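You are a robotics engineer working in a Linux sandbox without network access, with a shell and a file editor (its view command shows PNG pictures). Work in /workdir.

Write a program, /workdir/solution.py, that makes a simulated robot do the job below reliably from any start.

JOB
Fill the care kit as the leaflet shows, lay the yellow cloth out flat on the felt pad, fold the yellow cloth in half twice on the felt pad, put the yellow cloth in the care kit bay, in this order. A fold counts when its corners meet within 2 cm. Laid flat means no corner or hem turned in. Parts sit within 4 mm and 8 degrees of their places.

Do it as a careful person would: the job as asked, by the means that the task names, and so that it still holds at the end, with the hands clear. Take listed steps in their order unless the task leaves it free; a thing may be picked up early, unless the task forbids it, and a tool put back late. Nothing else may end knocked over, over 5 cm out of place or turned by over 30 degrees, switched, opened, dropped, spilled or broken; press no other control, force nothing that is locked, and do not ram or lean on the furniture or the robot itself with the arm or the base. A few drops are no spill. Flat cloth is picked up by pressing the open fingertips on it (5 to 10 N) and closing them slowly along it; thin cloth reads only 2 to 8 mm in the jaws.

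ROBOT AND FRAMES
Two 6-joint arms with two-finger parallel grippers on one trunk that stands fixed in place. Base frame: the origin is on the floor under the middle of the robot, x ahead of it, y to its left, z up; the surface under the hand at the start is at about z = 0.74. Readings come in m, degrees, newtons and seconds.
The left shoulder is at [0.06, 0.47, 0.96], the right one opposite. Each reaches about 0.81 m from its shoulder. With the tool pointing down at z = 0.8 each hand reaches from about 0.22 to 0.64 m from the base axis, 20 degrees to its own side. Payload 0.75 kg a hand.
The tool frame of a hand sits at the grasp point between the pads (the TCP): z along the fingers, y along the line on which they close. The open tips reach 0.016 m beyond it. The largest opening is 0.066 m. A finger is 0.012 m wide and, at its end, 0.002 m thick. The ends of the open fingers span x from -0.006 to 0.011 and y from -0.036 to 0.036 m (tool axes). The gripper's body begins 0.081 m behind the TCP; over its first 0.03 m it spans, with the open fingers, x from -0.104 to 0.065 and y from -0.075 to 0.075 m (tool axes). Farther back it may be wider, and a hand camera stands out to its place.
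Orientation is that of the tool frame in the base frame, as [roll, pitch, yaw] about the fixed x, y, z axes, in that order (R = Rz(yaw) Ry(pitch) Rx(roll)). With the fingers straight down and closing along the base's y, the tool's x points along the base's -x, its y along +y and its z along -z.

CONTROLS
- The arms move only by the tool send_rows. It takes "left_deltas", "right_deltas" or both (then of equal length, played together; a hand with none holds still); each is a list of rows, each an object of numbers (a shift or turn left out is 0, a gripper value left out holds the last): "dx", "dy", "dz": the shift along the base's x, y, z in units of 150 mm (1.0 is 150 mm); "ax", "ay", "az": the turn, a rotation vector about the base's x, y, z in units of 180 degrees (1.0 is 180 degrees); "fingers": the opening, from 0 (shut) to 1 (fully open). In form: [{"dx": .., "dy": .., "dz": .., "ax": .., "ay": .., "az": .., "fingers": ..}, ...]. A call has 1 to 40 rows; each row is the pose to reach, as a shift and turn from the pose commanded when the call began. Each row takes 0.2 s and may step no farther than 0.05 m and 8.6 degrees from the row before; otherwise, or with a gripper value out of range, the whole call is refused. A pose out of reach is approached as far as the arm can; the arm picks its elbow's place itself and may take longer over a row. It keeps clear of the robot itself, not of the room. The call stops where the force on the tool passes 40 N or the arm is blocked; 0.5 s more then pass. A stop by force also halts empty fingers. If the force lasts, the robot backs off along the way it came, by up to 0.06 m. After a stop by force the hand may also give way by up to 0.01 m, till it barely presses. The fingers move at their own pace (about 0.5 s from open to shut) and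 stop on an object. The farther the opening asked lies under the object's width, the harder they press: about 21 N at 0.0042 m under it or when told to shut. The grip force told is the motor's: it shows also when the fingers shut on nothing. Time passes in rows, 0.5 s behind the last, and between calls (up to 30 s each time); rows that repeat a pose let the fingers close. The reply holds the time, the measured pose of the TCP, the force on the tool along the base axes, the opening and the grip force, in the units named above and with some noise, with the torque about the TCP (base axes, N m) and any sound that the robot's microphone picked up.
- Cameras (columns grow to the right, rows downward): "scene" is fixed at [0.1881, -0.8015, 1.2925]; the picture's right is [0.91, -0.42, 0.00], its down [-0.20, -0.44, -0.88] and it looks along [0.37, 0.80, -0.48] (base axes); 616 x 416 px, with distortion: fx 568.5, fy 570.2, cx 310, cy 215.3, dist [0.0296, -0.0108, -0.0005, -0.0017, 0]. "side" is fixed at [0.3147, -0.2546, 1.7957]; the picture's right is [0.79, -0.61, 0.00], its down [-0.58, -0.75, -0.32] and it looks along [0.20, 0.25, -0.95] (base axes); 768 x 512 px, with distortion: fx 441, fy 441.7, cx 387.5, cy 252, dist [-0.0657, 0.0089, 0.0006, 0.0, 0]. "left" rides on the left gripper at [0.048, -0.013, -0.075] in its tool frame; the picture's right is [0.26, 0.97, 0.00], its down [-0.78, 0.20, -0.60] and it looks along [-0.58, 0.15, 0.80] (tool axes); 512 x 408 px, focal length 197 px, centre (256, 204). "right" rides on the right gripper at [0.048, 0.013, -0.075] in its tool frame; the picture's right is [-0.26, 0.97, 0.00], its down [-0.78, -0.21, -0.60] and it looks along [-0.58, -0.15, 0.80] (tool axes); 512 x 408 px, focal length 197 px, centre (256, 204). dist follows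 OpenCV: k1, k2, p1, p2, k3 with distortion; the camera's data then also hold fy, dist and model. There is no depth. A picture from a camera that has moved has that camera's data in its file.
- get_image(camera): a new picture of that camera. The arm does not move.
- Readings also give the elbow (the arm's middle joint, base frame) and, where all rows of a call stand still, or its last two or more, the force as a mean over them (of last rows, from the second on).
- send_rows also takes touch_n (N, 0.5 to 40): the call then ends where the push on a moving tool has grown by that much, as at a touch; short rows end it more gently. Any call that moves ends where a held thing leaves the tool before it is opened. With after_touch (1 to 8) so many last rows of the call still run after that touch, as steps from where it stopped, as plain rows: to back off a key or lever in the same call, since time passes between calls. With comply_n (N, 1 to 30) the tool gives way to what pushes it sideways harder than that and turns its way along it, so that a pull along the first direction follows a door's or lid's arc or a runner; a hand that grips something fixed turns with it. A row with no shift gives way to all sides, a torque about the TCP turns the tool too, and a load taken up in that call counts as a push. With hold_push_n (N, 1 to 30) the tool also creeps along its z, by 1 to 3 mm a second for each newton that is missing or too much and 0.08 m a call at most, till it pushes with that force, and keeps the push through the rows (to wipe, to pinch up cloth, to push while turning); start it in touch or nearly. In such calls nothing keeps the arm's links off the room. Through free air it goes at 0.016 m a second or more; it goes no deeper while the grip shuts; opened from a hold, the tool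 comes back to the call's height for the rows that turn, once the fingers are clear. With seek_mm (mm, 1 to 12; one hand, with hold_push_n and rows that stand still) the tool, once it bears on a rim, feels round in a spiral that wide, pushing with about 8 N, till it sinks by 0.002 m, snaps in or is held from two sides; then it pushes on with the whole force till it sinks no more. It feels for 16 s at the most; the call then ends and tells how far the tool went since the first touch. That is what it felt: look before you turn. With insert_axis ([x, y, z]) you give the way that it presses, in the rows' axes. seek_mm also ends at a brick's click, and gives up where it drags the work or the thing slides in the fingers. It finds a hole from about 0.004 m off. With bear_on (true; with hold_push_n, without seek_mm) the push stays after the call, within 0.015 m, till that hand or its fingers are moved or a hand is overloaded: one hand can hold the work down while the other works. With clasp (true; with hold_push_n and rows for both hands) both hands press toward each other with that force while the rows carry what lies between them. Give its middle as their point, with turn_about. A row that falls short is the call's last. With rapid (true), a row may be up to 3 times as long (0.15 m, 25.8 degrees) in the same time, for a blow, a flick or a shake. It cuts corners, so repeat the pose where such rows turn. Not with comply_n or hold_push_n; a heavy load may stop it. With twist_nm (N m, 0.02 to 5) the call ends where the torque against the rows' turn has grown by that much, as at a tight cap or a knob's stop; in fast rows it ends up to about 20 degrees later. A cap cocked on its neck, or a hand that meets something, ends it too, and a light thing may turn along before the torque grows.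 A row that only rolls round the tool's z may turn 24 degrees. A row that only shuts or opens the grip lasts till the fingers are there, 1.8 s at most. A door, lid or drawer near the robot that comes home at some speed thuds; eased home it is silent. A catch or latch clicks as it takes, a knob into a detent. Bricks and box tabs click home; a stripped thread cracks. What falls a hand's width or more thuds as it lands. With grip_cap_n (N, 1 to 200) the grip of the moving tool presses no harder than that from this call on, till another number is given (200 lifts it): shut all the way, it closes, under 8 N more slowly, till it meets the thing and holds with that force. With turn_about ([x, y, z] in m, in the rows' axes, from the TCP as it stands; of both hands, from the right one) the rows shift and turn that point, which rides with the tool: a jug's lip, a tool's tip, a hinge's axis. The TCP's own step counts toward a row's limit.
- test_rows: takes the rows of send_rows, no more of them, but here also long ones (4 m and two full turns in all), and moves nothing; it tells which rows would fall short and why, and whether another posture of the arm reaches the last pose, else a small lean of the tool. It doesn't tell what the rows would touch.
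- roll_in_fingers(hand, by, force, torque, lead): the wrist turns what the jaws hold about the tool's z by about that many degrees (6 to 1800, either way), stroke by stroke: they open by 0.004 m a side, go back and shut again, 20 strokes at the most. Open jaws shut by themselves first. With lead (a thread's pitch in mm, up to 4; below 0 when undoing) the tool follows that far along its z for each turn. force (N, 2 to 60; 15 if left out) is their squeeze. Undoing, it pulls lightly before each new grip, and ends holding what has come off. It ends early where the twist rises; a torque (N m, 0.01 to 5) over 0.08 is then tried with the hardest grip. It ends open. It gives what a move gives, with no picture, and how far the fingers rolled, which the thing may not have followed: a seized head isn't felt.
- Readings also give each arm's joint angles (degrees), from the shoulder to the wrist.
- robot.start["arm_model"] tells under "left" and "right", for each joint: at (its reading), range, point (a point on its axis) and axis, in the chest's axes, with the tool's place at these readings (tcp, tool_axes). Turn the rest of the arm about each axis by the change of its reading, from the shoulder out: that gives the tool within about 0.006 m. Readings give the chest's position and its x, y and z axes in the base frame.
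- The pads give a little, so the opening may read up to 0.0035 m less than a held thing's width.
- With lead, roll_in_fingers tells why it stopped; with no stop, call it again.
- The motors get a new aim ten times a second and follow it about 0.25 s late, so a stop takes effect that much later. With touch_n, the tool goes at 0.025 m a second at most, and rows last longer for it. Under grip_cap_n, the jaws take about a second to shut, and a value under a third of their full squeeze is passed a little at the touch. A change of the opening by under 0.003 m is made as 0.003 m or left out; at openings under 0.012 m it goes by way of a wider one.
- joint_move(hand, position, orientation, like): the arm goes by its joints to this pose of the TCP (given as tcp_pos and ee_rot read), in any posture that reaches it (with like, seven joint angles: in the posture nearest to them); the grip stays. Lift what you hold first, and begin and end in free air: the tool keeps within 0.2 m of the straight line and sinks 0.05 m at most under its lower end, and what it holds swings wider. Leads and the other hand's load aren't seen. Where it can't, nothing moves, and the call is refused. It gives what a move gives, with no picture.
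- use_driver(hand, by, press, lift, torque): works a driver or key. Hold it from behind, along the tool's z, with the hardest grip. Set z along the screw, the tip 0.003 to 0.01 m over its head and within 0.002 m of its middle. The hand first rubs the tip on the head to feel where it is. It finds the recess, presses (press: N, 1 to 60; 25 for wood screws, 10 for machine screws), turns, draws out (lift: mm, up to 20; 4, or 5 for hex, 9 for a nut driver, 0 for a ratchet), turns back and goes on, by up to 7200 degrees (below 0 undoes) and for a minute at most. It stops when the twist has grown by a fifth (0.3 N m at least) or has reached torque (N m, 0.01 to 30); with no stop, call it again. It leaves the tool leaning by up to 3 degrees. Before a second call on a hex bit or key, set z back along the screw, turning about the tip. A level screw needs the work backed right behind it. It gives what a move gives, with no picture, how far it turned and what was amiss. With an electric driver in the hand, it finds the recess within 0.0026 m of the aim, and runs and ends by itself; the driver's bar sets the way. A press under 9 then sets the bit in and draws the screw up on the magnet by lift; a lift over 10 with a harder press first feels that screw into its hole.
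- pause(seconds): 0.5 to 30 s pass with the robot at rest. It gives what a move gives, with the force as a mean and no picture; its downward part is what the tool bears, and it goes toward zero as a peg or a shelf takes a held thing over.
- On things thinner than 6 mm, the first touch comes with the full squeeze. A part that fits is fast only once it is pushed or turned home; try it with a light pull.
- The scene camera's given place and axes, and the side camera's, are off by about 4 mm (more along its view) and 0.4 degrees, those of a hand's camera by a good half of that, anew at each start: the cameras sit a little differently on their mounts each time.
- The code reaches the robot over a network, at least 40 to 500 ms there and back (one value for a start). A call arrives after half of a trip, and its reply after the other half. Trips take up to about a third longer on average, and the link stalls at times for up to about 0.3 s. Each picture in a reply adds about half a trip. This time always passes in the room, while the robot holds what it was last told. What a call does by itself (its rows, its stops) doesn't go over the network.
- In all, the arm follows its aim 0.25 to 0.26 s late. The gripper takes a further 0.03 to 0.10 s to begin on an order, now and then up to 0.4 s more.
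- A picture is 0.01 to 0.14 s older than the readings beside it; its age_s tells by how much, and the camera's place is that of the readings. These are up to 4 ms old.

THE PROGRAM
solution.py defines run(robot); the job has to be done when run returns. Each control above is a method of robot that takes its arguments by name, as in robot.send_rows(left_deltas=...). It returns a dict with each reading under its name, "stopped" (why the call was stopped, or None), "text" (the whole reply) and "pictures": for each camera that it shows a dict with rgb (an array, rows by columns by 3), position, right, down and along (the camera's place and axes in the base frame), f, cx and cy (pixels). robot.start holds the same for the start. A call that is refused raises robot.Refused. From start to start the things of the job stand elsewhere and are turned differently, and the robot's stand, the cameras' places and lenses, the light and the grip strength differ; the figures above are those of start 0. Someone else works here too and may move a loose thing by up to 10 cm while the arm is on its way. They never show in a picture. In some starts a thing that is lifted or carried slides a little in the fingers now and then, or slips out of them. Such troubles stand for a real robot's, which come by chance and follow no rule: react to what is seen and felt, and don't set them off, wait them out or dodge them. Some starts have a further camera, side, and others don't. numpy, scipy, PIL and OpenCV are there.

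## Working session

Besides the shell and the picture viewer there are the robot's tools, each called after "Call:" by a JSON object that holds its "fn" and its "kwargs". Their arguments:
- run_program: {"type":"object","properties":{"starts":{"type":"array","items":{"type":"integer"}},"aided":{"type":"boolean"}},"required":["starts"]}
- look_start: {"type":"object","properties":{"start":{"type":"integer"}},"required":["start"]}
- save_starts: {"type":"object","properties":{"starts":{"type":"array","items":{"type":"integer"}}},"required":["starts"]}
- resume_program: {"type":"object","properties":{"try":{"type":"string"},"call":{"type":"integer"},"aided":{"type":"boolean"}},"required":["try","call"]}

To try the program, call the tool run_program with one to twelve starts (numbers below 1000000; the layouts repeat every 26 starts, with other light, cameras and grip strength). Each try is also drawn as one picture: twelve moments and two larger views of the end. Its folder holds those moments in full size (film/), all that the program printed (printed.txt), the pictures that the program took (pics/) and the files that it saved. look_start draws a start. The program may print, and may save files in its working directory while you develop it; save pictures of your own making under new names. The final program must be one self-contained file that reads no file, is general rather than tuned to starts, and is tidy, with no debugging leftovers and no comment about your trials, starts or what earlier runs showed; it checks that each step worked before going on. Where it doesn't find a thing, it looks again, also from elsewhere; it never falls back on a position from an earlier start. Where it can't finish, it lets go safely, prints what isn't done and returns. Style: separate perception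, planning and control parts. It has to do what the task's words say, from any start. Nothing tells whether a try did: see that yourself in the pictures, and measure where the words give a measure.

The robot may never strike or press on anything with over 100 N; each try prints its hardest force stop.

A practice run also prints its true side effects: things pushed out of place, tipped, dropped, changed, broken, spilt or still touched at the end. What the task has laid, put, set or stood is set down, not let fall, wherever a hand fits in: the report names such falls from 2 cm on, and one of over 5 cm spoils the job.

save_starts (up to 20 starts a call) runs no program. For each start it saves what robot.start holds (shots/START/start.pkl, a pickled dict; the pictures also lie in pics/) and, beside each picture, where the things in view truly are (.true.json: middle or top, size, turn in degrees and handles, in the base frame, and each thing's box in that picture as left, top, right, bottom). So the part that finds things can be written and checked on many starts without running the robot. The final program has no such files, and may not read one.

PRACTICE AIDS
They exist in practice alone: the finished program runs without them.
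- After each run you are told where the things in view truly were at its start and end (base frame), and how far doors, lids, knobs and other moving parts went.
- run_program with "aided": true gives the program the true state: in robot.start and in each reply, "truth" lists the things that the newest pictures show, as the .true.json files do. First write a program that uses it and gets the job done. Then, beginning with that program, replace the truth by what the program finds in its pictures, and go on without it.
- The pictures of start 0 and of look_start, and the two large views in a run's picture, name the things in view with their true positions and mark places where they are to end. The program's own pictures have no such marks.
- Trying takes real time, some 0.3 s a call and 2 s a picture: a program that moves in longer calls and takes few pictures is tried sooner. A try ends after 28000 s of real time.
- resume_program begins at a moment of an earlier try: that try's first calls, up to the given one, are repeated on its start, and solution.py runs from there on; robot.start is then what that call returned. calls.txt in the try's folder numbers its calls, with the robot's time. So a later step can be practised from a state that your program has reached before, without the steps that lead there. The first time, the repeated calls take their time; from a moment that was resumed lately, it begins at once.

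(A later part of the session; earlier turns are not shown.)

```bash
cd /workdir/dev; cat src/c_perception.py
```

```text
# ======================================================================================
# Perception: pictures, and the fitting of shapes to their colours and edges
# ======================================================================================

RANDOM = np.random.default_rng(0)
ODD_COLOUR = 0.05      # the density of colours that no material explains


def camera_pose(picture):
    axes = np.array([picture["right"], picture["down"], picture["along"]]).T
    return Pose(Rotation.from_matrix(axes).as_matrix(), np.array(picture["position"], float))


def sample(image, pixels):
    """An image's values at fractional pixels of any shape; zero outside it."""
    flat = pixels.reshape(-1, 2).astype(np.float32)
    padded = np.vstack([flat, np.zeros((-len(flat) % 1000, 2), np.float32)]).reshape(-1, 1000, 2)
    values = cv2.remap(image, padded, None, cv2.INTER_LINEAR)
    return values.reshape(padded.size // 2, -1)[:len(flat)].reshape(pixels.shape[:-1] + image.shape[2:])


def table_gain(rgb):
    """How much brighter than TABLE_COLOUR the table shows in a picture, by channel."""
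    colours = rgb[::2, ::2].reshape(-1, 3).astype(float)
    blue = colours[(colours[:, 2] > 1.22 * colours[:, 0]) & (colours[:, 1] > colours[:, 0]) & (colours[:, 2] > 80)]
    return np.median(blue, axis=0) / TABLE_COLOUR if len(blue) > 500 else np.ones(3)


class View:
    """A picture with the camera's pose, in colours that are evened out by the gain."""

    def __init__(self, picture, pose, gain):
        self.pose = pose
        self.focal = np.array([picture["f"], picture.get("fy", picture["f"])])
        self.centre = np.array([picture["cx"], picture["cy"]]) - 0.5
        rgb = np.ascontiguousarray(picture["rgb"])
        if "dist" in picture:
            matrix = np.vstack([np.c_[np.diag(self.focal), self.centre], UP])
            rgb = cv2.undistort(rgb, matrix, np.array(picture["dist"], float))
        self.rgb = (rgb / gain).astype(np.float32)
        self.clear = np.zeros(rgb.shape[:2], np.float32)
        self.clear[2:-2, 2:-2] = 1
        self._likelihoods = {}
        self.expect([])

    def project(self, points):
        return self.project_local(self.pose.local(points))

    def project_local(self, points):
        return points[..., :2] / np.maximum(points[..., 2:], 0.004) * self.focal + self.centre

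    def rays(self, pixels):
        flat = (np.asarray(pixels) - self.centre) / self.focal
        return np.concatenate([flat, np.ones_like(flat[..., :1])], -1) @ self.pose.R.T

    def on_level(self, pixels, height):
        rays = self.rays(pixels)
        return self.pose.p + rays * (height - self.pose.p[2]) / np.minimum(rays[..., 2:], -1e-3)

    def paint(self, image, points, value, margin=0):
        """Fills the picture of the convex hull of points."""
        local = self.pose.local(points)
        ahead, behind = local[local[:, 2] > 0.004], local[local[:, 2] <= 0.004]
        if len(ahead):
            a, b = ahead[:, None], behind[None]
            crossings = (a + (b - a) * (a[..., 2:] - 0.004) / (a[..., 2:] - b[..., 2:])).reshape(-1, 3)
            pixels = self.project_local(np.vstack([ahead, crossings]))
            hull = cv2.convexHull(np.round(pixels).astype(np.int32))
            cv2.fillConvexPoly(image, hull, value)
            if margin:
                cv2.polylines(image, [hull], True, value, 2 * margin)

    def hide_fingers(self, tool, gap):
        for piece, side in itertools.product(FINGER, (1, -1)):
            self.paint(self.clear, tool.apply((piece + [0, gap / 2, 0]) * [1, side, 1]), 0, margin=2)

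    def hide_arm(self, hand):
        _, joints, _, _ = hand.kin.chain(hand.posture)
        cube = np.array(list(itertools.product((-1, 1), repeat=3)))
        for ends in (joints[1:3], joints[2:4]):
            self.paint(self.clear, (ends[:, None] + 1.3 * FOREARM_RADIUS * cube).reshape(-1, 3), 0)
        for box in GRIPPER:
            self.paint(self.clear, hand.pose.apply(box.mean(0) + cube * (np.ptp(box, axis=0) / 2 + 0.01)), 0)
        self.hide_fingers(hand.pose, hand.gap)

    def yellowness(self):
        return (self.rgb[..., 1] - self.rgb[..., 2]) / (self.rgb[..., 1] + 60)

    def likelihood(self, material):
        if material not in self._likelihoods:
            logs = np.log(cv2.GaussianBlur(self.rgb, (0, 0), 0.6) + 8)
            tone = np.dstack([logs[..., 0] - logs[..., 1], logs[..., 2] - logs[..., 1], np.log(self.rgb.mean(2) + 8)])
            mean, spread = np.array(MATERIALS[material], np.float32)
            misfit = (((tone - mean) / spread) ** 2).sum(2)
            self._likelihoods[material] = (1 + misfit / 7) ** -5 / (14 * spread.prod()) + np.float32(ODD_COLOUR)
        return self._likelihoods[material]

    def expect(self, grounds, covers=()):
        """Tells what lies behind a thing that is looked for, and what may stand before it."""
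        self.grounds, self.covers = list(grounds), list(covers)
        self._evidence = {}

    def table_top(self):
        """The pixels within the outline of the bare table."""
        bare = cv2.morphologyEx((self.likelihood("table") > 40).astype(np.uint8), cv2.MORPH_OPEN, np.ones((7, 7)))
        _, labels, stats, centres = cv2.connectedComponentsWithStats(bare)
        spots = self.on_level(centres, TABLE)[:, :2]
        inside = np.all((spots > WORK_AREA[0]) & (spots < WORK_AREA[1]), axis=1)
        keep = (stats[:, cv2.CC_STAT_AREA] > 300) & inside
        keep[1 + np.argmax(np.r_[stats[1:, cv2.CC_STAT_AREA], -1]):][:1] = True
        pixels, top = cv2.findNonZero(bare * keep[labels]), np.zeros_like(self.clear)
        return top if pixels is None else cv2.fillConvexPoly(top, cv2.convexHull(pixels), 1)

    def evidence(self, material):
        """By pixel, how much better a material explains the colour than what is expected there."""
        if "ground" not in self._evidence:
            ground, known = self.likelihood("table"), self.table_top()
            for thing in self.grounds:
                area = np.zeros_like(known)
                self.paint(area, thing.pose.apply(thing.shape.corners), 1, margin=1)
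                ground = np.where(area > 0, np.maximum(ground, self.likelihood(thing.shape.solids[0].material)), ground)
                known = np.maximum(known, area)
            for thing in self.covers:
                self.paint(known, thing.pose.apply(thing.shape.corners), 0)
            self.known, self._evidence["ground"] = known * self.clear, ground
        if material not in self._evidence:
            odds = np.log(self.likelihood(material) / self._evidence["ground"])
            self._evidence[material] = np.dstack([np.clip(odds, -3, 5) * self.known, self.known])
        return self._evidence[material]

    def sees(self, points, things):
        """Which points are neither behind the fingers nor behind one of the things."""
        seen = (sample(self.clear, self.project(points)) > 0.99) & (self.pose.local(points)[:, 2] > 0.02)
        rays, lengths = unit(self.pose.p - points), np.linalg.norm(self.pose.p - points, axis=1)
        for thing in things:
            nearest = ((thing.middle - points) * rays).sum(1)
            near = seen & (np.linalg.norm(points + nearest[:, None] * rays - thing.middle, axis=1) < thing.shape.extent)
            ends = np.clip(nearest[near, None] + [-thing.shape.extent, thing.shape.extent], 0.003, lengths[near, None])
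            sight = points[near, None] + np.linspace(*ends.T, 24, axis=1)[..., None] * rays[near, None]
            seen[near] = thing.distance(sight).min(1, initial=1) > -0.0004
        return seen


def colour_match(view, shape, R, p, thin=1):
    """For many poses: the summed evidence for the shape, and the pixels that it was seen in."""
    total = np.zeros((len(p), 2))
    turned = (view.pose.R.T @ R).astype(np.float32).swapaxes(-1, -2)
    origin = view.pose.local(p).astype(np.float32)[:, None]
    for material, points, faces in shape.skin:
        local = points[::thin].astype(np.float32) @ turned + origin
        facing = -(local * (faces[::thin].astype(np.float32) @ turned)).sum(-1)
        area = np.maximum(facing, 0) / np.maximum(local[..., 2], 0.03) ** 3 * view.focal.prod() * thin
        total += np.einsum("ij,ijk->ik", area, sample(view.evidence(material), view.project_local(local)))
    return total.T


def colour_score(views, shape, R, p, thin=1):
    """For many poses: the mean evidence in each view, summed. A view that shows little counts for less."""
    score = 0
    for view in views:
        evidence, pixels = colour_match(view, shape, R, p, thin)
        distance = np.linalg.norm(p + R[..., 2] * shape.height / 2 - view.pose.p, axis=-1)
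        whole = view.focal.prod() * shape.radius * (shape.radius + shape.height) / np.maximum(distance, 0.05) ** 2
        score = score + evidence / (pixels + 0.3 * whole + 20)
    return score


def climb(score, pose, basis, rounds=10, count=200):
    """Cross-entropy search for the nudge of a pose, within about `basis`, that scores best."""
    size = basis.shape[1]
    mean, spread = np.zeros(size), np.eye(size)
    for turn in range(rounds):
        draws = RANDOM.multivariate_normal(mean, spread, count)
        steps = draws @ basis.T
        scores = score(rot_exp(steps[:, :3]) @ pose.R, pose.p + steps[:, 3:], turn / rounds)
        best = draws[np.argsort(-scores * (1 - 0.002 * np.sign(scores) * (draws ** 2).sum(1)))[:count // 8]]
        mean, spread = best.mean(0), 0.75 * np.cov(best.T) + 0.25 * spread
    return mean


def fit_colours(views, thing, basis, thin=3):
    best = climb(lambda R, p, _: sum(colour_match(view, thing.shape, R, p, thin)[0] for view in views), thing.pose, basis)
    return Thing(thing.shape, thing.pose.nudged(basis @ best))


def colour_support(views, thing):
    """The mean evidence for a thing, and the number of pixels that it rests on."""
    evidence, pixels = sum(colour_match(view, thing.shape, thing.pose.R[None], thing.pose.p[None])[:, 0] for view in views)
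    return evidence / (pixels + 20), pixels


def edge_frames(view, points, along):
    """The pixels of edge points given in the camera's frame, and the edges' left normals there."""
    pixels = view.project_local(points)
    tangents = unit(view.project_local(points + 1e-3 * along) - pixels)
    return pixels, np.stack([tangents[..., 1], -tangents[..., 0]], -1)


def colour_rise(change, contrast):
    signed = np.any(contrast != 0, axis=-1)
    return np.where(signed, (change * contrast).sum(-1), np.linalg.norm(change, axis=-1) / 1.5)


def find_edges(view, outline, pose, reach):
    """For each point, its pixel, its normal, how far along that the edge lies, and whether there is one."""
    local = view.pose.inverse() @ pose
    pixels, normals = edge_frames(view, local.apply(outline.points), outline.along @ local.R.T)
    steps = np.arange(-reach - 1.25, reach + 1.3, 0.5)
    lines = pixels[:, None] + steps[:, None] * normals[:, None]
    aside = normals[:, None, ::-1] * [1, -1]
    profile = sum(sample(view.rgb, lines + k * aside) for k in (-1, 0, 1)) / 3
    rise = colour_rise(profile[:, 3:] - profile[:, :-3], outline.contrast[:, None])
    places = (steps[3:] + steps[:-3]) / 2
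    peak = np.argmax(rise[:, 1:-1] * np.exp(-0.5 * (places[1:-1] / reach) ** 2), axis=1) + 1
    before, best, after = (rise[np.arange(len(peak)), peak + k] for k in (-1, 0, 1))
    offsets = places[peak] + 0.25 * (before - after) / np.minimum(before - 2 * best + after, -1e-6)
    return pixels, normals, offsets, (best > 7) & (best >= before) & (best >= after)


@dataclass
class Fit:
    pose: Pose
    step: np.ndarray          # in units of the basis
    doubt: np.ndarray         # its covariance
    support: float            # the share of the visible outline that lies on edges
    count: int


def fit_edges(view, outline, pose, basis, step=None, noise=1.0):
    """Nudges a pose within about `basis` till its outline lies on the picture's nearest edges."""
    size = basis.shape[1]
    step = np.zeros(size) if step is None else step
    if len(outline.points) < 5:
        return Fit(pose, np.zeros(size), np.eye(size), 0.0, 0)
    for reach in (5, 3, 2, 2):
        moved = pose.nudged(basis @ step)
        pixels, normals, offsets, found = find_edges(view, outline, moved, reach)
        points = moved.apply(outline.points)
        depths = view.pose.local(points)[:, 2]
        slack = 0.7 + 0.00022 * view.focal[0] / depths
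        gradient = np.c_[normals * view.focal, -(normals * (pixels - view.centre)).sum(1)] @ view.pose.R.T / depths[:, None]
        A = np.c_[np.cross(points - moved.p, gradient), gradient] @ basis
        change = np.zeros(size)
        for scale in reach * np.array([0.6, 0.4, 0.25, 0.25]):
            misses = (offsets - A @ change) / slack
            weights = found / (1 + (misses / scale) ** 2) / (noise * slack) ** 2
            doubt = np.linalg.inv(A.T * weights @ A + np.eye(size))
            change = doubt @ (A.T * weights @ offsets - step)
        step = step + change
    hits = found & (np.abs(offsets - A @ change) < slack)
    return Fit(pose.nudged(basis @ step), step, doubt, hits.mean(), hits.sum())


def seek_edges(view, outline, pose, basis, blur=4.0):
    """A rough step toward the picture's edges, from too far off for `fit_edges`."""
    outline = outline.where(slice(None, None, 1 + len(outline.points) // 300))

    def score(R, p, progress):
        width = max(1.0, blur * (1 - progress))
        smooth = cv2.GaussianBlur(view.rgb, (0, 0), width)
        turned = (view.pose.R.T @ R).swapaxes(-1, -2)
        pixels, normals = edge_frames(view, outline.points @ turned + view.pose.local(p)[:, None], outline.along @ turned)
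        change = sample(smooth, pixels + width * normals) - sample(smooth, pixels - width * normals)
        return (np.tanh(colour_rise(change, outline.contrast) / 25) * sample(view.clear, pixels)).sum(1)

    return climb(score, pose, basis, rounds=12, count=320)


def fit_outline(view, outline, pose, basis, noise=1.0):
    """Fits an outline to the nearest edges, or to farther ones where those suit it better."""
    fits = [fit_edges(view, outline, pose, basis, noise=noise)]
    if fits[0].support < 0.88 and len(outline.points) >= 5:
        fits.append(fit_edges(view, outline, pose, basis, seek_edges(view, outline, pose, basis), noise))
    return max(fits, key=lambda fit: fit.support - 0.004 * fit.step @ fit.step)


def visible_outline(view, thing, others=()):
    """The part of a thing's outline that is in sight, thinned to a few pixels, and its share of the whole."""
    outline = thing.shape.outline(thing.pose.local(view.pose.p))
    cells = np.round(view.project(thing.pose.apply(outline.points)) / 4)
    outline = outline.where(np.unique(cells, axis=0, return_index=True)[1])
    seen = view.sees(thing.pose.apply(outline.points), [thing, *others])
    return outline.where(seen), seen.mean()


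def search(views, shape, rests, turns, area=WORK_AREA):
    """The best pose of a shape on the table. `rests` are its ways to lie there, as poses over the origin."""
< truncated lines 290-298 >
...]
    for _, pose in sorted(candidates, key=lambda candidate: -candidate[0])[:3]:
        basis = freedom(pose, [UP * 0.25], np.eye(3)[:2] * spacing, pivot=Thing(shape, pose).middle)
        things.append(fit_colours(views, Thing(shape, pose), basis))
    return max(things, key=lambda thing: colour_score(views, shape, thing.pose.R[None], thing.pose.p[None])[0])


class Calibration:
    """A Kalman filter over what is not known of the arms, and over the places of the tray and the pad.

    Each arm has constant joint offsets, play that changes with its posture, and its camera's seat."""

    SPREADS = {"offsets": np.array([1.5, 1.5, 2.0, 3.0, 3.0, 3.0]) * DEG,
               "play": np.array([0.08, 0.10, 0.12, 0.2, 0.2, 0.2]) * DEG,
               "seat": np.r_[np.full(3, 0.25 * DEG), np.full(3, 0.003)]}
    LOOSE = np.array([8 * DEG, 0.03, 0.03])

    def __init__(self, hands, landmarks):
        sizes = [((hand, kind), 6) for hand in hands for kind in self.SPREADS] + [(name, 3) for name in landmarks]
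        ends = np.cumsum([size for _, size in sizes])
        self.at = {key: slice(end - size, end) for (key, size), end in zip(sizes, ends)}
        self.state = np.zeros(ends[-1])
        self.doubt = np.diag(np.concatenate([self.SPREADS.get(key[1], self.LOOSE) for key, _ in sizes]) ** 2)

    def offsets(self, hand):
        return self.state[self.at[hand, "offsets"]] + self.state[self.at[hand, "play"]]

    def seat(self, hand):
        return self.state[self.at[hand, "seat"]]

    def landmark(self, name):
        yaw, x, y = self.state[self.at[name]]
        return upright(x, y, TABLE, yaw)

    def loosen(self, key, spread, kept=1.0):
        at = self.at[key]
        self.state[at] *= kept
        self.doubt[at] *= kept
        self.doubt[:, at] *= kept
        self.doubt[at, at] += np.diag(np.square(spread))

    def place(self, name, pose):
        self.loosen(name, self.LOOSE, kept=0)
        self.state[self.at[name]] = pose.yaw, pose.p[0], pose.p[1]

    def moved(self, hand, angle):
        kept = np.exp(-angle / (40 * DEG))
        self.loosen((hand, "play"), self.SPREADS["play"] * np.sqrt(1 - kept ** 2), kept)

    def effects(self, eye, pose, landmark=None):
        """How each unknown moves a thing in the sight of a hand's camera; without a landmark, the hand itself."""
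        axes, points, R, _ = eye.kin.chain(eye.posture)
        J = np.zeros((6, len(self.state)))
        J[:, self.at[eye.hand, "seat"]] = -freedom(pose, R.T, R.T, pivot=eye.camera.p)
        if landmark:
            joints = -np.vstack([axes.T, np.cross(axes, pose.p - points).T])
            J[:, self.at[eye.hand, "offsets"]] = J[:, self.at[eye.hand, "play"]] = joints
            J[:, self.at[landmark]] = sliding(pose, 1, 1)
        return J

    def basis(self, J):
        return np.linalg.cholesky(J @ self.doubt @ J.T + 1e-12 * np.eye(6))

    def learn(self, J, step, doubt=None):
        gain = self.doubt @ np.linalg.solve(self.basis(J), J).T
        self.state += gain @ step
        if doubt is not None:
            self.doubt -= gain @ (np.eye(6) - doubt) @ gain.T


class Hand:
    """Where a hand and its camera truly are, by its readings and the calibration."""

    def __init__(self, link, hand, calibration):
        start = link.robot.start
        self.link, self.hand, self.calibration = link, hand, calibration
        self.kin = Kinematics(start["arm_model"][hand], np.array(start["chest position"]))
        self.mount = self._read_pose().inverse() @ camera_pose(start["pictures"][hand])
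        self.gain, self.seated = None, False
        self.last_look = self.joints

    def _read_pose(self):
        readings = self.link.readings
        rotation = Rotation.from_euler("xyz", readings[self.hand + "_ee_rot"], degrees=True)
        return Pose(rotation.as_matrix(), np.array(readings[self.hand + "_tcp_pos"]))

    @property
    def joints(self):
        """The joint readings, sharpened by the finer reading of the tool's place."""
        q = np.array(self.link.readings[self.hand + "_joint angles"])[Kinematics.JOINTS] * DEG
        weights = np.repeat([1 / (0.1 * DEG), 1 / 0.00015], 3)
        A = np.vstack([self.kin.jacobian(q) * weights[:, None], np.eye(6) / (0.04 * DEG)])
        b = np.r_[self.kin.forward(q).step_to(self._read_pose()) * weights, np.zeros(6)]
        return q + np.linalg.lstsq(A, b, rcond=None)[0]

    @property
    def offsets(self):
        return self.calibration.offsets(self.hand)

    @property
    def posture(self):
        return self.joints + self.offsets

    @property
    def pose(self):
        return self.kin.forward(self.posture)

    @property
    def seat(self):
        return self.mount.nudged(self.calibration.seat(self.hand))

    @property
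    def camera(self):
        return self.pose @ self.seat

    @property
    def gap(self):
        return self.link.readings[self.hand + "_finger_gap"]

    def look(self):
        picture = self.link.picture(self.hand)
        self.calibration.moved(self.hand, np.abs(self.joints - self.last_look).max())
        self.last_look = self.joints
        if self.gain is None:
            self.gain = table_gain(picture["rgb"])
        view = View(picture, self.camera, self.gain)
        view.hide_fingers(self.pose, self.gap)
        return view

    def register_fingers(self, view):
        """Finds the camera's seat from a picture of the open fingers. Tells whether they were made out."""
        mirror = [1, np.sign(self.mount.p[1]), 1]
        outline = Outline.join([Outline.of_lines(edge * mirror, 0.001) for edge in FINGER_EDGES])
        view.clear[:] = 1
        for last in (False, True):
            J = self.calibration.effects(self, self.pose)
            fit = fit_outline(view, outline, self.pose, self.calibration.basis(J), noise=1.2)
            if fit.support > 0.7:
                self.calibration.learn(J, fit.step, fit.doubt if last else None)
                view.pose = self.camera
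        view.hide_fingers(self.pose, self.gap)
        return fit.support > 0.7

    def register(self, view, name, others):
        """Corrects the calibration, and the view's pose with it, by a landmark.

        Tells whether that was where it should be, or None if too little of it is in sight."""
        before, found = self.calibration.state.copy(), None
        J = self.calibration.effects(self, self.calibration.landmark(name), name)
        rough = np.linalg.norm(self.calibration.basis(J)[3:]) > 0.006
        for stage in ("colours", "outline", "last")[0 if rough else 2:]:
            thing = Thing(SHAPES[name], self.calibration.landmark(name))
            J = self.calibration.effects(self, thing.pose, name)
            basis, (outline, share) = self.calibration.basis(J), visible_outline(view, thing, others)
            if len(outline.points) < 50 or share < (0.4 if rough or name == "pad" else 0):
                break
            if stage == "colours":
                step = climb(lambda R, p, _: colour_match(view, thing.shape, R, p, 3)[0], thing.pose, 1.5 * basis) * 1.5
            elif stage == "outline":
                step = fit_edges(view, outline, thing.pose, basis, seek_edges(view, outline, thing.pose, basis / 2) / 2).step
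            else:
                fit = fit_outline(view, outline, thing.pose, basis)
                step, found = fit.step, fit.support > (0.78 if rough else 0.68) and fit.step @ fit.step < 50
                LOG(f"   reg {self.hand} {name} r{int(rough)} sup {fit.support:.2f} n {fit.count} chi {step @ step:.1f}") if not found or step @ step > 10 or fit.support < .8 else 0
            self.calibration.learn(J, step, fit.doubt if found else None)
            view.pose = self.camera
        if not found:
            self.calibration.state = before
            view.pose = self.camera
        return found


def LOG(*words):
    print(*words, file=open("log.txt", "a"))


class Scene:
    """Where the things are believed to be. `riders` are the parts in the tray, with their poses in its frame."""

    LANDMARKS = ("tray", "pad")
    GROUNDS = ("tray", "pad", "stick block")

    def __init__(self, link, calibration):
        self.link, self.calibration = link, calibration
        self.things, self.riders = {}, {}
        self.table_edge = None

    def others(self, *names):
        return [thing for name, thing in self.things.items() if name not in names]

    def put(self, name, pose):
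        self.things[name] = Thing(SHAPES[name], pose)

    def ground(self, points):
        """The points dropped onto the table, the pad or the floor of the bay."""
        height = TABLE
        for name, area, level in (("pad", PAD.solids[0], FELT), ("tray", BAY, TABLE + BAY.bottom)):
            within = np.abs(self.things[name].pose.local(points)[..., :2] - area.centre) < area.half
            height = np.where(within.all(-1), level, height)
        return np.concatenate([points[..., :2], height[..., None]], -1)

    def from_tray(self, points):
        """How far points lie outside of the tray's outline."""
        return (np.abs(self.things["tray"].pose.local(points)[..., :2]) - TRAY.solids[0].half).max(-1)

    def from_pad_edge(self, points):
        beyond = np.abs(self.things["pad"].pose.local(points)[..., :2]) - PAD.solids[0].half
        return np.abs(beyond.max(-1))

    def _follow_landmarks(self):
        for name in self.things.keys() & self.LANDMARKS:
            self.put(name, self.calibration.landmark(name))
        for name, pose in self.riders.items():
            self.put(name, self.things["tray"].pose @ pose)

    def _expect(self, views, name, covered=True):
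        covers = [thing for other, thing in self.things.items() if other not in (name, *self.GROUNDS)]
        for view in views:
            view.expect([self.things[ground] for ground in self.GROUNDS if ground != name and ground in self.things],
                        covers if covered else [])

    def fixed_view(self):
        picture = self.link.picture("scene")
        return View(picture, camera_pose(picture), table_gain(picture["rgb"]))

    def look(self, hand, held=None):
        """A picture from a hand, its pose corrected by the landmarks in it."""
        view = hand.look()
        if not hand.seated and hand.gap > OPENING - 0.002:
            hand.seated = hand.register_fingers(view)
        load = [Thing(held.shape, hand.pose @ held.pose)] if held else []
        clear, view.registered = view.clear, {}
        cloth = cv2.morphologyEx((view.yellowness() > 0.3).astype(np.uint8), cv2.MORPH_OPEN, np.ones((7, 7)))
        view.clear = clear * (1 - cv2.dilate(cloth, np.ones((13, 13))))
        for name in self.LANDMARKS:
            if name in self.things:
                self._expect([view], name)
                view.registered[name] = hand.register(view, name, self.others(name) + load)
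        view.clear = clear
        self._follow_landmarks()
        return view

    def find_landmark(self, name, hand, view):
        """Looks for the tray or the pad anywhere in a hand's view. Tells whether it was found."""
        views = [view, self.fixed_view()]
        self._expect(views, name)
        pose = search(views, SHAPES[name], [STANDING], np.arange(-60, 91, 30) * DEG).pose
        for turn in (0, np.pi, np.pi / 2):
            self.calibration.place(name, pose @ upright(0, 0, 0, turn))
            if hand.register(view, name, self.others(name)):
                self.put(name, pose)
                self._follow_landmarks()
                return True
        return False

    def find(self, name, views):
        """Looks for a loose thing anywhere, standing or lying. Tells whether it was found."""
        self.things.pop(name, None)
        self.riders.pop(name, None)
        shape = SHAPES[name]
        self._expect(views, name)
        rests = [LEAFLET_REST if shape is LEAFLET else STANDING]
        turns = [0] if shape.round or shape is LEAFLET else np.arange(0, 180, 30) * DEG
        found = [search(views, shape, rests, turns)]
        support = [colour_support(views, found[0])]
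        LOG(f"   find {name} {found[0].pose.p.round(3)} {np.round(support[0], 1).tolist()}")
        if support[0][0] > 2 and support[0][1] > 150:
            self.things[name] = found[0]
        return name in self.things

    def find_sticks(self, views):
        """Tells the sticks that are not in the tray apart, in the holes of their block."""
        block = self.things["stick block"].pose
        sticks = [part for part in PARTS if part.swatch and part.name not in self.riders]
        self._expect(views, None, covered=False)
        holes = block.apply(STICK_HOLES)
        scores = np.array([colour_score(views, stick.shape, block.R[None], holes) for stick in sticks])
        for row, hole in zip(*linear_sum_assignment(-scores)):
            self.things.pop(sticks[row].name, None)
            LOG(f"   stick {sticks[row].name} {scores[row].round(1)}")
            if scores[row, hole] > -1:
                self.put(sticks[row].name, Pose(block.R, holes[hole]))

    def refine(self, name, view):
        """Fits a thing anew to a close view. Tells whether it was there."""
        thing, others = self.things[name], self.others(name)
        self._expect([view], name, covered=False)
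        turn = 1e-4 if thing.shape.round and thing.pose.R[2, 2] ** 2 > 0.5 else 3 * DEG
        basis = freedom(thing.pose, [UP * turn], np.diag([0.003, 0.003, 0.0003]), thing.middle)
        fits = [fit_outline(view, visible_outline(view, start, others)[0], start.pose, basis)
                for start in (thing, fit_colours([view], thing, basis[:, :3] * 1.5))]
        fit = max(fits, key=lambda fit: fit.support)
        evidence, pixels = colour_support([view], Thing(thing.shape, fit.pose))
        LOG(f"   refine {[(round(float(f.support), 2), ((f.pose.p - thing.pose.p) * 1000).round(1).tolist()) for f in fits]} n {fit.count} col {evidence:.1f} {pixels:.0f}")
        if evidence < 0.8 or fit.support < 0.3:
            return False
        self.put(name, fit.pose)
        return True

    def fit_held(self, tool, view, held):
        """How a part sits in the fingers, or None if it isn't made out there."""
        x, y, z = tool.R.T
        pose, fits = tool @ held.pose, []
        for turn, shift in ((1 * DEG, 0.001), (5 * DEG, 0.004)):
            basis = freedom(pose, [y * turn, x * 0.6 * DEG, z * 0.6 * DEG], [x * shift, z * shift, y * 0.0005], tool.apply(PADS))
            fits.append(fit_outline(view, visible_outline(view, Thing(held.shape, pose))[0], pose, basis, noise=1.5))
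        LOG(f"   held {[(round(float(f.support), 2), (held.pose.step_to(tool.inverse() @ f.pose) * [57, 57, 57, 1000, 1000, 1000]).round(1).tolist()) for f in fits]} n {fits[0].count}")
        fit = fits[int(fits[1].support > fits[0].support + 0.08)]
        return Thing(held.shape, tool.inverse() @ fit.pose) if fit.support > 0.2 else None
```

```bash
cd /workdir/dev; cat src/d_planning.py src/e_control.py
```

```text
# ======================================================================================
# Planning: clearances, grasps and places to look from
# ======================================================================================

CLEAR_HEIGHT = TABLE + 0.115      # over everything on the table but the leaflet


def _wireframe(corners, spacing):
    """Points on all lines between corners."""
    points = [np.linspace(a, b, int(np.linalg.norm(b - a) / spacing) + 2) for a, b in itertools.combinations(corners, 2)]
    points = np.vstack(points)
    return points[np.unique(np.round(points / spacing), axis=0, return_index=True)[1]]


FINGER_POINTS = np.vstack([FINGER[0], _wireframe(FINGER[0], 0.005), _wireframe(FINGER[1][:6], 0.012)])
BODY_POINTS = np.vstack([_wireframe(np.array(list(itertools.product(*box.T))), 0.022) for box in GRIPPER]
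                        + [list(itertools.product(*box.T)) for box in GRIPPER])


def finger_points(gap):
    return np.vstack([(FINGER_POINTS + [0, gap / 2, 0]) * [1, side, 1] for side in (1, -1)])


class Limb:
    """An arm where it stands, as a thing for the other one to keep clear of."""

    def __init__(self, hand):
        _, joints, _, _ = hand.kin.chain(hand.posture)
        self.balls = np.vstack([hand.pose.apply(BALLS[:, :3]), np.linspace(joints[2], joints[3], 8)])
        self.radii = np.r_[BALLS[:, 3], np.full(8, FOREARM_RADIUS)] + 0.01
        self.middle, self.extent = joints[3], 0.35

    def distance(self, points):
        return (np.linalg.norm(points[..., None, :] - self.balls, axis=-1) - self.radii).min(-1)


def room(points, things):
    """How far points are from the table and the things."""
    free = points[..., 2] - TABLE
    for thing in things:
        near = np.linalg.norm(points - thing.middle, axis=-1) < thing.extent + 0.07
        free[near] = np.minimum(free[near], thing.distance(points[near]))
    return np.minimum(free, 0.07)


def clearance(kin, postures, gap, things, target=None):
    """For each posture, how far the arm keeps from the things. The fingers may be close to the target."""
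    _, joints, R, tcp = kin.chain(postures)
    around = [*things, target] if target else things
    fingers = room(finger_points(gap) @ R.swapaxes(-1, -2) + tcp[:, None], things).min(1)
    body = room(BODY_POINTS @ R.swapaxes(-1, -2) + tcp[:, None], around).min(1)
    forearm = room(np.linspace(joints[:, 2], joints[:, 3], 8, axis=1), around).min(1) - FOREARM_RADIUS
    return np.min([fingers, body - 0.004, forearm], axis=0)


def lowest(pose, gap=OPENING, held=None):
    """The height of the lowest point of the gripper and of a thing that it holds."""
    points = [finger_points(gap), BODY_POINTS] + ([held.pose.apply(held.shape.corners)] if held else [])
    return pose.apply(np.vstack(points))[:, 2].min()


def aloft(pose, held=None):
    """The pose raised till the hand can travel over everything."""
    return pose.raised(max(0.0, CLEAR_HEIGHT - lowest(pose, held=held)))


def workable(kin, R, p):
    """For many poses: the handier posture, and how awkward it is (infinite where there is none)."""
    options, span = kin.postures(R, p)
    strain = (np.abs(options[..., 3]) / (70 * DEG)) ** 2 + (np.abs(options[..., 5]) / (140 * DEG)) ** 4
    strain += np.maximum(0, 30 - np.abs(options[..., 4]) / DEG) / 10
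    strain += (np.maximum(0, span - 0.57)[..., None] / 0.016) ** 2
    strain[~kin.within_limits(options) | (span > kin.REACH)[..., None] | (np.abs(options[..., 4]) < 10 * DEG)] = np.inf
    choice = np.argmin(strain, axis=-1)
    rows = np.arange(len(choice))
    return options[rows, choice], strain[rows, choice]


@dataclass
class Grasp:
    """A way to hold a part. Grasps of the same `hold` sit alike on the part, but for its symmetry."""

    arm: object
    hold: tuple
    tool: Pose
    posture: np.ndarray
    width: float
    gap: float
    cost: float


def grasps(arm, part, pose, things, spares):
    """All ways in which an arm can hold a part at a pose, the fingers open beyond it by one of the spares."""
    azimuths = range(0, 360, 10 if part.shape.round else 90)
    ways = np.array(list(itertools.product(azimuths, range(0, 91, 5), part.grips)))
    R = pose.R @ tool_rotation(ways[:, 0] * DEG, ways[:, 1] * DEG)
    p = pose.apply(UP * ways[:, 2:]) - R @ PADS
    postures, costs = workable(arm.kin, R, p)
    raised, raised_costs = workable(arm.kin, R, p + UP * 0.08)
    costs += (np.maximum(0, np.abs(ways[:, 1] - 15) - 8) / 24) ** 2 + 20 * (ways[:, 2] - part.grips[0])
    usable = np.isfinite(costs + raised_costs) & (np.abs(raised - postures).max(1) < 50 * DEG) & (np.abs(R[:, 2, 1]) < 0.2)
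    widths = np.round([part.width(azimuth * DEG, height) for azimuth, _, height in ways], 4)
    found = []
    for width in set(widths[usable]):
        left = np.flatnonzero(usable & (widths == width))
        for rank, spare in enumerate(spares):
            gap = min(width + spare, OPENING)
            free = clearance(arm.kin, postures[left], gap, things, Thing(part.shape, pose)) if len(left) else np.zeros(0)
            fits = free > (0.0012 if spare == spares[-1] else 0.003)
            for i, space in zip(left[fits], free[fits]):
                facing = round(ways[i, 0] % (part.symmetry / DEG)) if part.symmetry else 0
                cost = costs[i] + max(0, 0.010 - space) / 0.006 + rank + 15 * width
                found.append(Grasp(arm, (arm.hand, facing, *ways[i, 1:]), Pose(R[i], p[i]), postures[i], width, gap, cost))
            left = left[~fits]
    return found


def pair_up(picks, places):
    """The cheapest pick and place that hold the part in the same way, as (cost, pick, place), or None."""
    picks, places = ({grasp.hold: grasp for grasp in sorted(options, key=lambda grasp: -grasp.cost)}
                     for options in (picks, places))
    pairs = [(picks[hold].cost + places[hold].cost, picks[hold], places[hold]) for hold in picks.keys() & places.keys()]
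    return min(pairs, key=lambda pair: pair[0], default=None)


PICK_SPARE, PLACE_SPARE = (0.022, 0.010), (0.014, 0.005)


def plan_carry(arms, part, start, goal, things):
    """The next carry of a part toward its goal, as (pick, place, the pose that it is set down in).

    Where no one grasp does for both ends, the part is first stood on a free spot of the table."""
    picks = [grasp for arm in arms for grasp in grasps(arm, part, start, things, PICK_SPARE)]
    places = [grasp for arm in arms for grasp in grasps(arm, part, goal, things, PLACE_SPARE)]
    if not picks or not places:
        return None
    direct = pair_up(picks, places)
    if direct and direct[0] < 16:
        return direct[1], direct[2], goal
    plans = [(direct[0] - 6, direct[1], direct[2], goal)] if direct else []
    first, second = (min(options, key=lambda grasp: grasp.cost).arm for options in (picks, places))
    spots = np.array(list(itertools.product(np.arange(0.30, 0.68, 0.02), np.arange(-0.46, 0.46, 0.02), [TABLE + 0.002])))
    space = np.min([thing.distance(spots) for thing in things], axis=0) - part.shape.radius
    stretch = np.max([np.linalg.norm(spots - arm.kin.shoulder, axis=1) for arm in (first, second)], axis=0)
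    merit = np.where(space > 0.015, np.minimum(space, 0.07) - np.maximum(stretch, 0.55), -np.inf)
    for _ in range(4):
        spot = spots[np.argmax(merit)]
        merit[np.linalg.norm(spots - spot, axis=1) < 0.05] = -np.inf
        for yaw in np.arange(0, max(part.symmetry, 0.1), 22.5 * DEG):
            relay = upright(spot[0], spot[1], TABLE, yaw)
            there = pair_up(picks, grasps(first, part, relay, things, PICK_SPARE))
            onward = there and pair_up(grasps(second, part, relay, things, PICK_SPARE), places)
            if onward:
                plans.append((there[0] + onward[0], there[1], there[2], relay))
    return min(plans, key=lambda plan: plan[0])[1:] if plans else None


def hover_pose(kin, grasp, things):
    """Where to wait before a grasp: over it, and drawn back as far as lets the camera see the part."""
    for back in (0.04, 0.03, 0.02, 0.01):
        pose = grasp.tool.shifted(UP * (0.03 + 0.04 - back) - back * grasp.tool.R[:, 2])
        posture = kin.inverse(pose, grasp.posture)
        if posture is not None and clearance(kin, posture[None], grasp.gap, things)[0] > 0.006:
            return pose
    return grasp.tool.raised(0.06)


def viewpoint(arm, target, distance, turn=0.0, lean=5 * DEG, things=()):
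    """A posture, near the wished one, whose camera sees a target over the fingers."""
    outward = target - arm.kin.shoulder
    ways = np.array(list(itertools.product(np.arange(-120, 121, 10) * DEG, np.arange(-20, 71, 5) * DEG,
                                           distance * np.array([0.8, 0.9, 1, 1.15, 1.3, 1.6, 2]))))
    R = tool_rotation(np.arctan2(outward[1], outward[0]) + ways[:, 0], ways[:, 1])
    sight = arm.mount.R @ unit([0, -0.45, 1])
    p = target - R @ arm.mount.p - (R @ sight) * ways[:, 2:]
    postures, costs = workable(arm.kin, R, p)
    costs = 0.3 * costs + ((ways[:, 0] - turn) / 0.4) ** 2 + ((ways[:, 1] - lean) / 0.25) ** 2
    costs += (np.log(ways[:, 2] / distance) / 0.15) ** 2
    for i in np.argsort(costs)[:np.isfinite(costs).sum()]:
        if lowest(Pose(R[i], p[i])) > CLEAR_HEIGHT and clearance(arm.kin, postures[i:i + 1], OPENING, things)[0] > 0.025:
            return postures[i]
    return None


def route(kin, start, end, things, held=None):
    """The postures to swing through so that the arm, and what it holds, stay clear of the things."""
    def free(a, b):
        postures = np.linspace(a, b, int(np.abs(b - a).max() / (4 * DEG)) + 3)
        space = clearance(kin, postures, OPENING, things)
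        if held:
            _, _, R, tcp = kin.chain(postures)
            load = held.pose.apply(held.shape.corners[::3]) @ R.swapaxes(-1, -2) + tcp[:, None]
            space = np.minimum(space, room(load, things).min(1))
        return space.min() - min(0.015, space[0] - 0.002, space[-1] - 0.002)

    if free(start, end) >= 0:
        return [end]
    lifts = itertools.product(np.arange(0, 31, 6) * DEG, np.arange(-20, 21, 10) * DEG)
    vias = [(start + end) / 2 + [0, -shoulder, elbow, 0, 0, 0] for shoulder, elbow in lifts]
    vias = [via for via in vias if kin.within_limits(via) and via[2] > kin.crook + 15 * DEG]
    return [max(vias, key=lambda via: min(0, free(start, via), free(via, end))), end]


# ======================================================================================
# Control: one arm, moved to true poses in spite of its soft joints and their friction
# ======================================================================================

STIRRED = "left the tool"      # a stop that also comes where cloth only shifts in the fingers


class Mishap(Exception):
    """A step did not work out."""


class Interrupted(Mishap):
    """The robot refused a motion, or ended it early."""


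class Link:
    """The robot's controls, with its newest readings and, as far as they are known, the commanded poses by hand."""

    def __init__(self, robot):
        self.robot, self.readings, self.aims = robot, robot.start, {}

    def call(self, control, **arguments):
        try:
            self.readings = getattr(self.robot, control)(**arguments)
        except self.robot.Refused as refusal:
            return f"refused: {refusal}"
        if self.readings["stopped"]:
            LOG("  STOPPED", self.readings["stopped"][:70])
            self.aims.clear()
        return self.readings["stopped"]

    def picture(self, camera):
        return self.robot.get_image(camera=camera)["pictures"][camera]


class Arm(Hand):
    """Moves a hand. The commanded pose leads the true one by sag and friction."""

    SAG = np.array([0, 0.175, 0.155, 1.1, 0.6, 0]) * DEG              # per N m of the links' weight
    GIVE = np.array([0.175, 0.175, 0.155, 1.1, 0.6, 1.1]) * DEG       # per N m of load
    FRICTION = np.array([0.15, 0.11, 0.36, 0.17, 0.18, 0.13]) * DEG
    LOADED_FRICTION = np.array([0, 0.11, 0, 0, 0, 0]) * DEG           # per N m of the links' weight
    NEGLIGIBLE = np.array([0.04, 0.05, 0.06, 0.15, 0.15, 0.2]) * DEG

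    @property
    def aim(self):
        return self.link.aims.get(self.hand) or self.kin.forward(self.lead(self.posture, 0))

    def lead(self, posture, way, push=None):
        """The command under which the joints come to rest at a posture, pushing with a force at the tips."""
        torque = -self.kin.gravity_torque(posture)
        friction = self.FRICTION + self.LOADED_FRICTION * np.abs(torque)
        aim = posture - self.offsets + self.SAG * torque + way * friction
        if push is not None:
            aim = aim + self.GIVE * (self.kin.jacobian(posture)[3:].T @ push)
        return aim

    def swing(self, posture):
        """Goes by the joints to a posture, through free air."""
        aim = self.lead(posture, np.sign(posture - self.posture))
        pose = self.kin.forward(aim)
        stopped = self.link.call(
            "joint_move", hand=self.hand, position=pose.p.tolist(), like=np.insert(aim / DEG, 2, 0).tolist(),
            orientation=Rotation.from_matrix(pose.R).as_euler("xyz", degrees=True).tolist())
        if not stopped:
            self.link.aims[self.hand] = pose
        elif stopped.startswith("refused") or STIRRED in stopped:
            LOG("  by rows", stopped[:60], (self.posture / DEG).round(), (posture / DEG).round())
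            self.follow(np.linspace(self.posture, posture, int(np.abs(posture - self.posture).max() / (5 * DEG)) + 2)[1:])
        else:
            raise Interrupted(stopped)

    def _send(self, aims, gaps=None):
        perform({self: aims}, gaps)

    def script(self, postures, push=None):
        """The commands that pass through postures. Each moving joint is led by its friction, and eased at the end."""
        aims, resting = [], self.posture
        for posture in postures:
            moving = np.abs(posture - resting) > self.NEGLIGIBLE
            aims.append(self.lead(posture, np.sign(posture - resting) * moving, push))
            resting = np.where(moving, posture, resting)
        return aims + [aims[-1]] + ([self.lead(resting, 0)] if push is None else [])

    def follow(self, postures, push=None, gap=None):
        aims = self.script(postures, push)
        self._send(aims, [gap] * len(aims))

    def line(self, poses, pace, origin=None):
        """The postures along straight lines from a posture through poses, at most `pace` apart."""
        near = self.posture if origin is None else origin
        postures, start = [], self.kin.forward(near)
        for end in poses:
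            step = start.step_to(end)
            count = int(max(np.linalg.norm(step[3:]) / pace, np.linalg.norm(step[:3]) / (6 * DEG))) + 1
            for share in np.arange(1, count + 1) / count:
                near = self.kin.inverse(start.nudged(step * share), near, reach=0.6035, margin=1.5 * DEG)
                if near is None:
                    raise Interrupted("a pose on the way is out of reach")
                postures.append(near)
            start = end
        return postures

    def glide(self, *poses, pace=0.025, push=None, gap=None):
        self.follow(self.line(poses, pace), push, gap)

    def settle(self, pose, point, tolerance=0.0006, tries=3):
        """Edges up on a pose, by the three big joints, till a point of the tool is where that pose puts it."""
        for _ in range(tries):
            now = self.pose.apply(point)
            miss = pose.apply(point) - now
            if np.hypot(*miss[:2]) < tolerance and abs(miss[2]) < 2.5 * tolerance:
                break
            axes, points, _, _ = self.kin.chain(self.posture)
            levers = np.vstack([np.cross(axes, now - points)[:3].T, 0.02 * np.eye(3)])
            change = np.linalg.lstsq(levers, np.r_[miss, 0, 0, 0], rcond=None)[0]
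            self.follow([self.posture + np.r_[change, 0, 0, 0]])

    def grip(self, gap):
        """Sets the opening, with the arm at ease."""
        self._send([self.lead(self.posture, 0)] * 2, [None, gap])


def perform(scripts, gaps=None):
    """Sends each arm its commanded postures as rows, in step. It goes on where a thing has stirred in the fingers."""
    arms, stirs = list(scripts), 0
    link = arms[0].link
    rows = [([arm.kin.forward(posture) for arm, posture in zip(arms, postures)], gap)
            for postures, gap in zip(zip(*scripts.values()), gaps or itertools.repeat(None))]
    while rows:
        origins = [arm.aim for arm in arms]
        rows = list(in_short_steps(origins, rows))
        batch = rows[:40]
        stopped = link.call("send_rows", **{arm.hand + "_deltas": [as_row(origins[i].step_to(aims[i]), gap) for aims, gap in batch]
                                            for i, arm in enumerate(arms)})
        if not stopped:
            link.aims.update(zip([arm.hand for arm in arms], batch[-1][0]))
            rows = rows[len(batch):]
        elif STIRRED in stopped and stirs < 8:
            row = re.search(r"row (\d+)", stopped)
            rows, stirs = rows[min(int(row[1]) if row else len(batch), len(rows) - 1):], stirs + 1
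        else:
            raise Interrupted(stopped)


def in_short_steps(last, rows):
    """Rows of poses and an opening, with more put in where a step is too long."""
    for aims, gap in rows:
        steps = np.array([a.step_to(b) for a, b in zip(last, aims)])
        count = int((np.linalg.norm(steps.reshape(-1, 2, 3), axis=2) / [7.5 * DEG, 0.044]).max()) + 1
        for done in range(1, count + 1):
            yield [aim.nudged(step * done / count) for aim, step in zip(last, steps)], gap
        last = aims


def as_row(step, gap):
    row = dict(zip(["ax", "ay", "az", "dx", "dy", "dz"], (step / np.repeat([np.pi, 0.15], 3)).tolist()))
    return row if gap is None else row | {"fingers": float(np.clip(gap / OPENING, 0, 1))}
```

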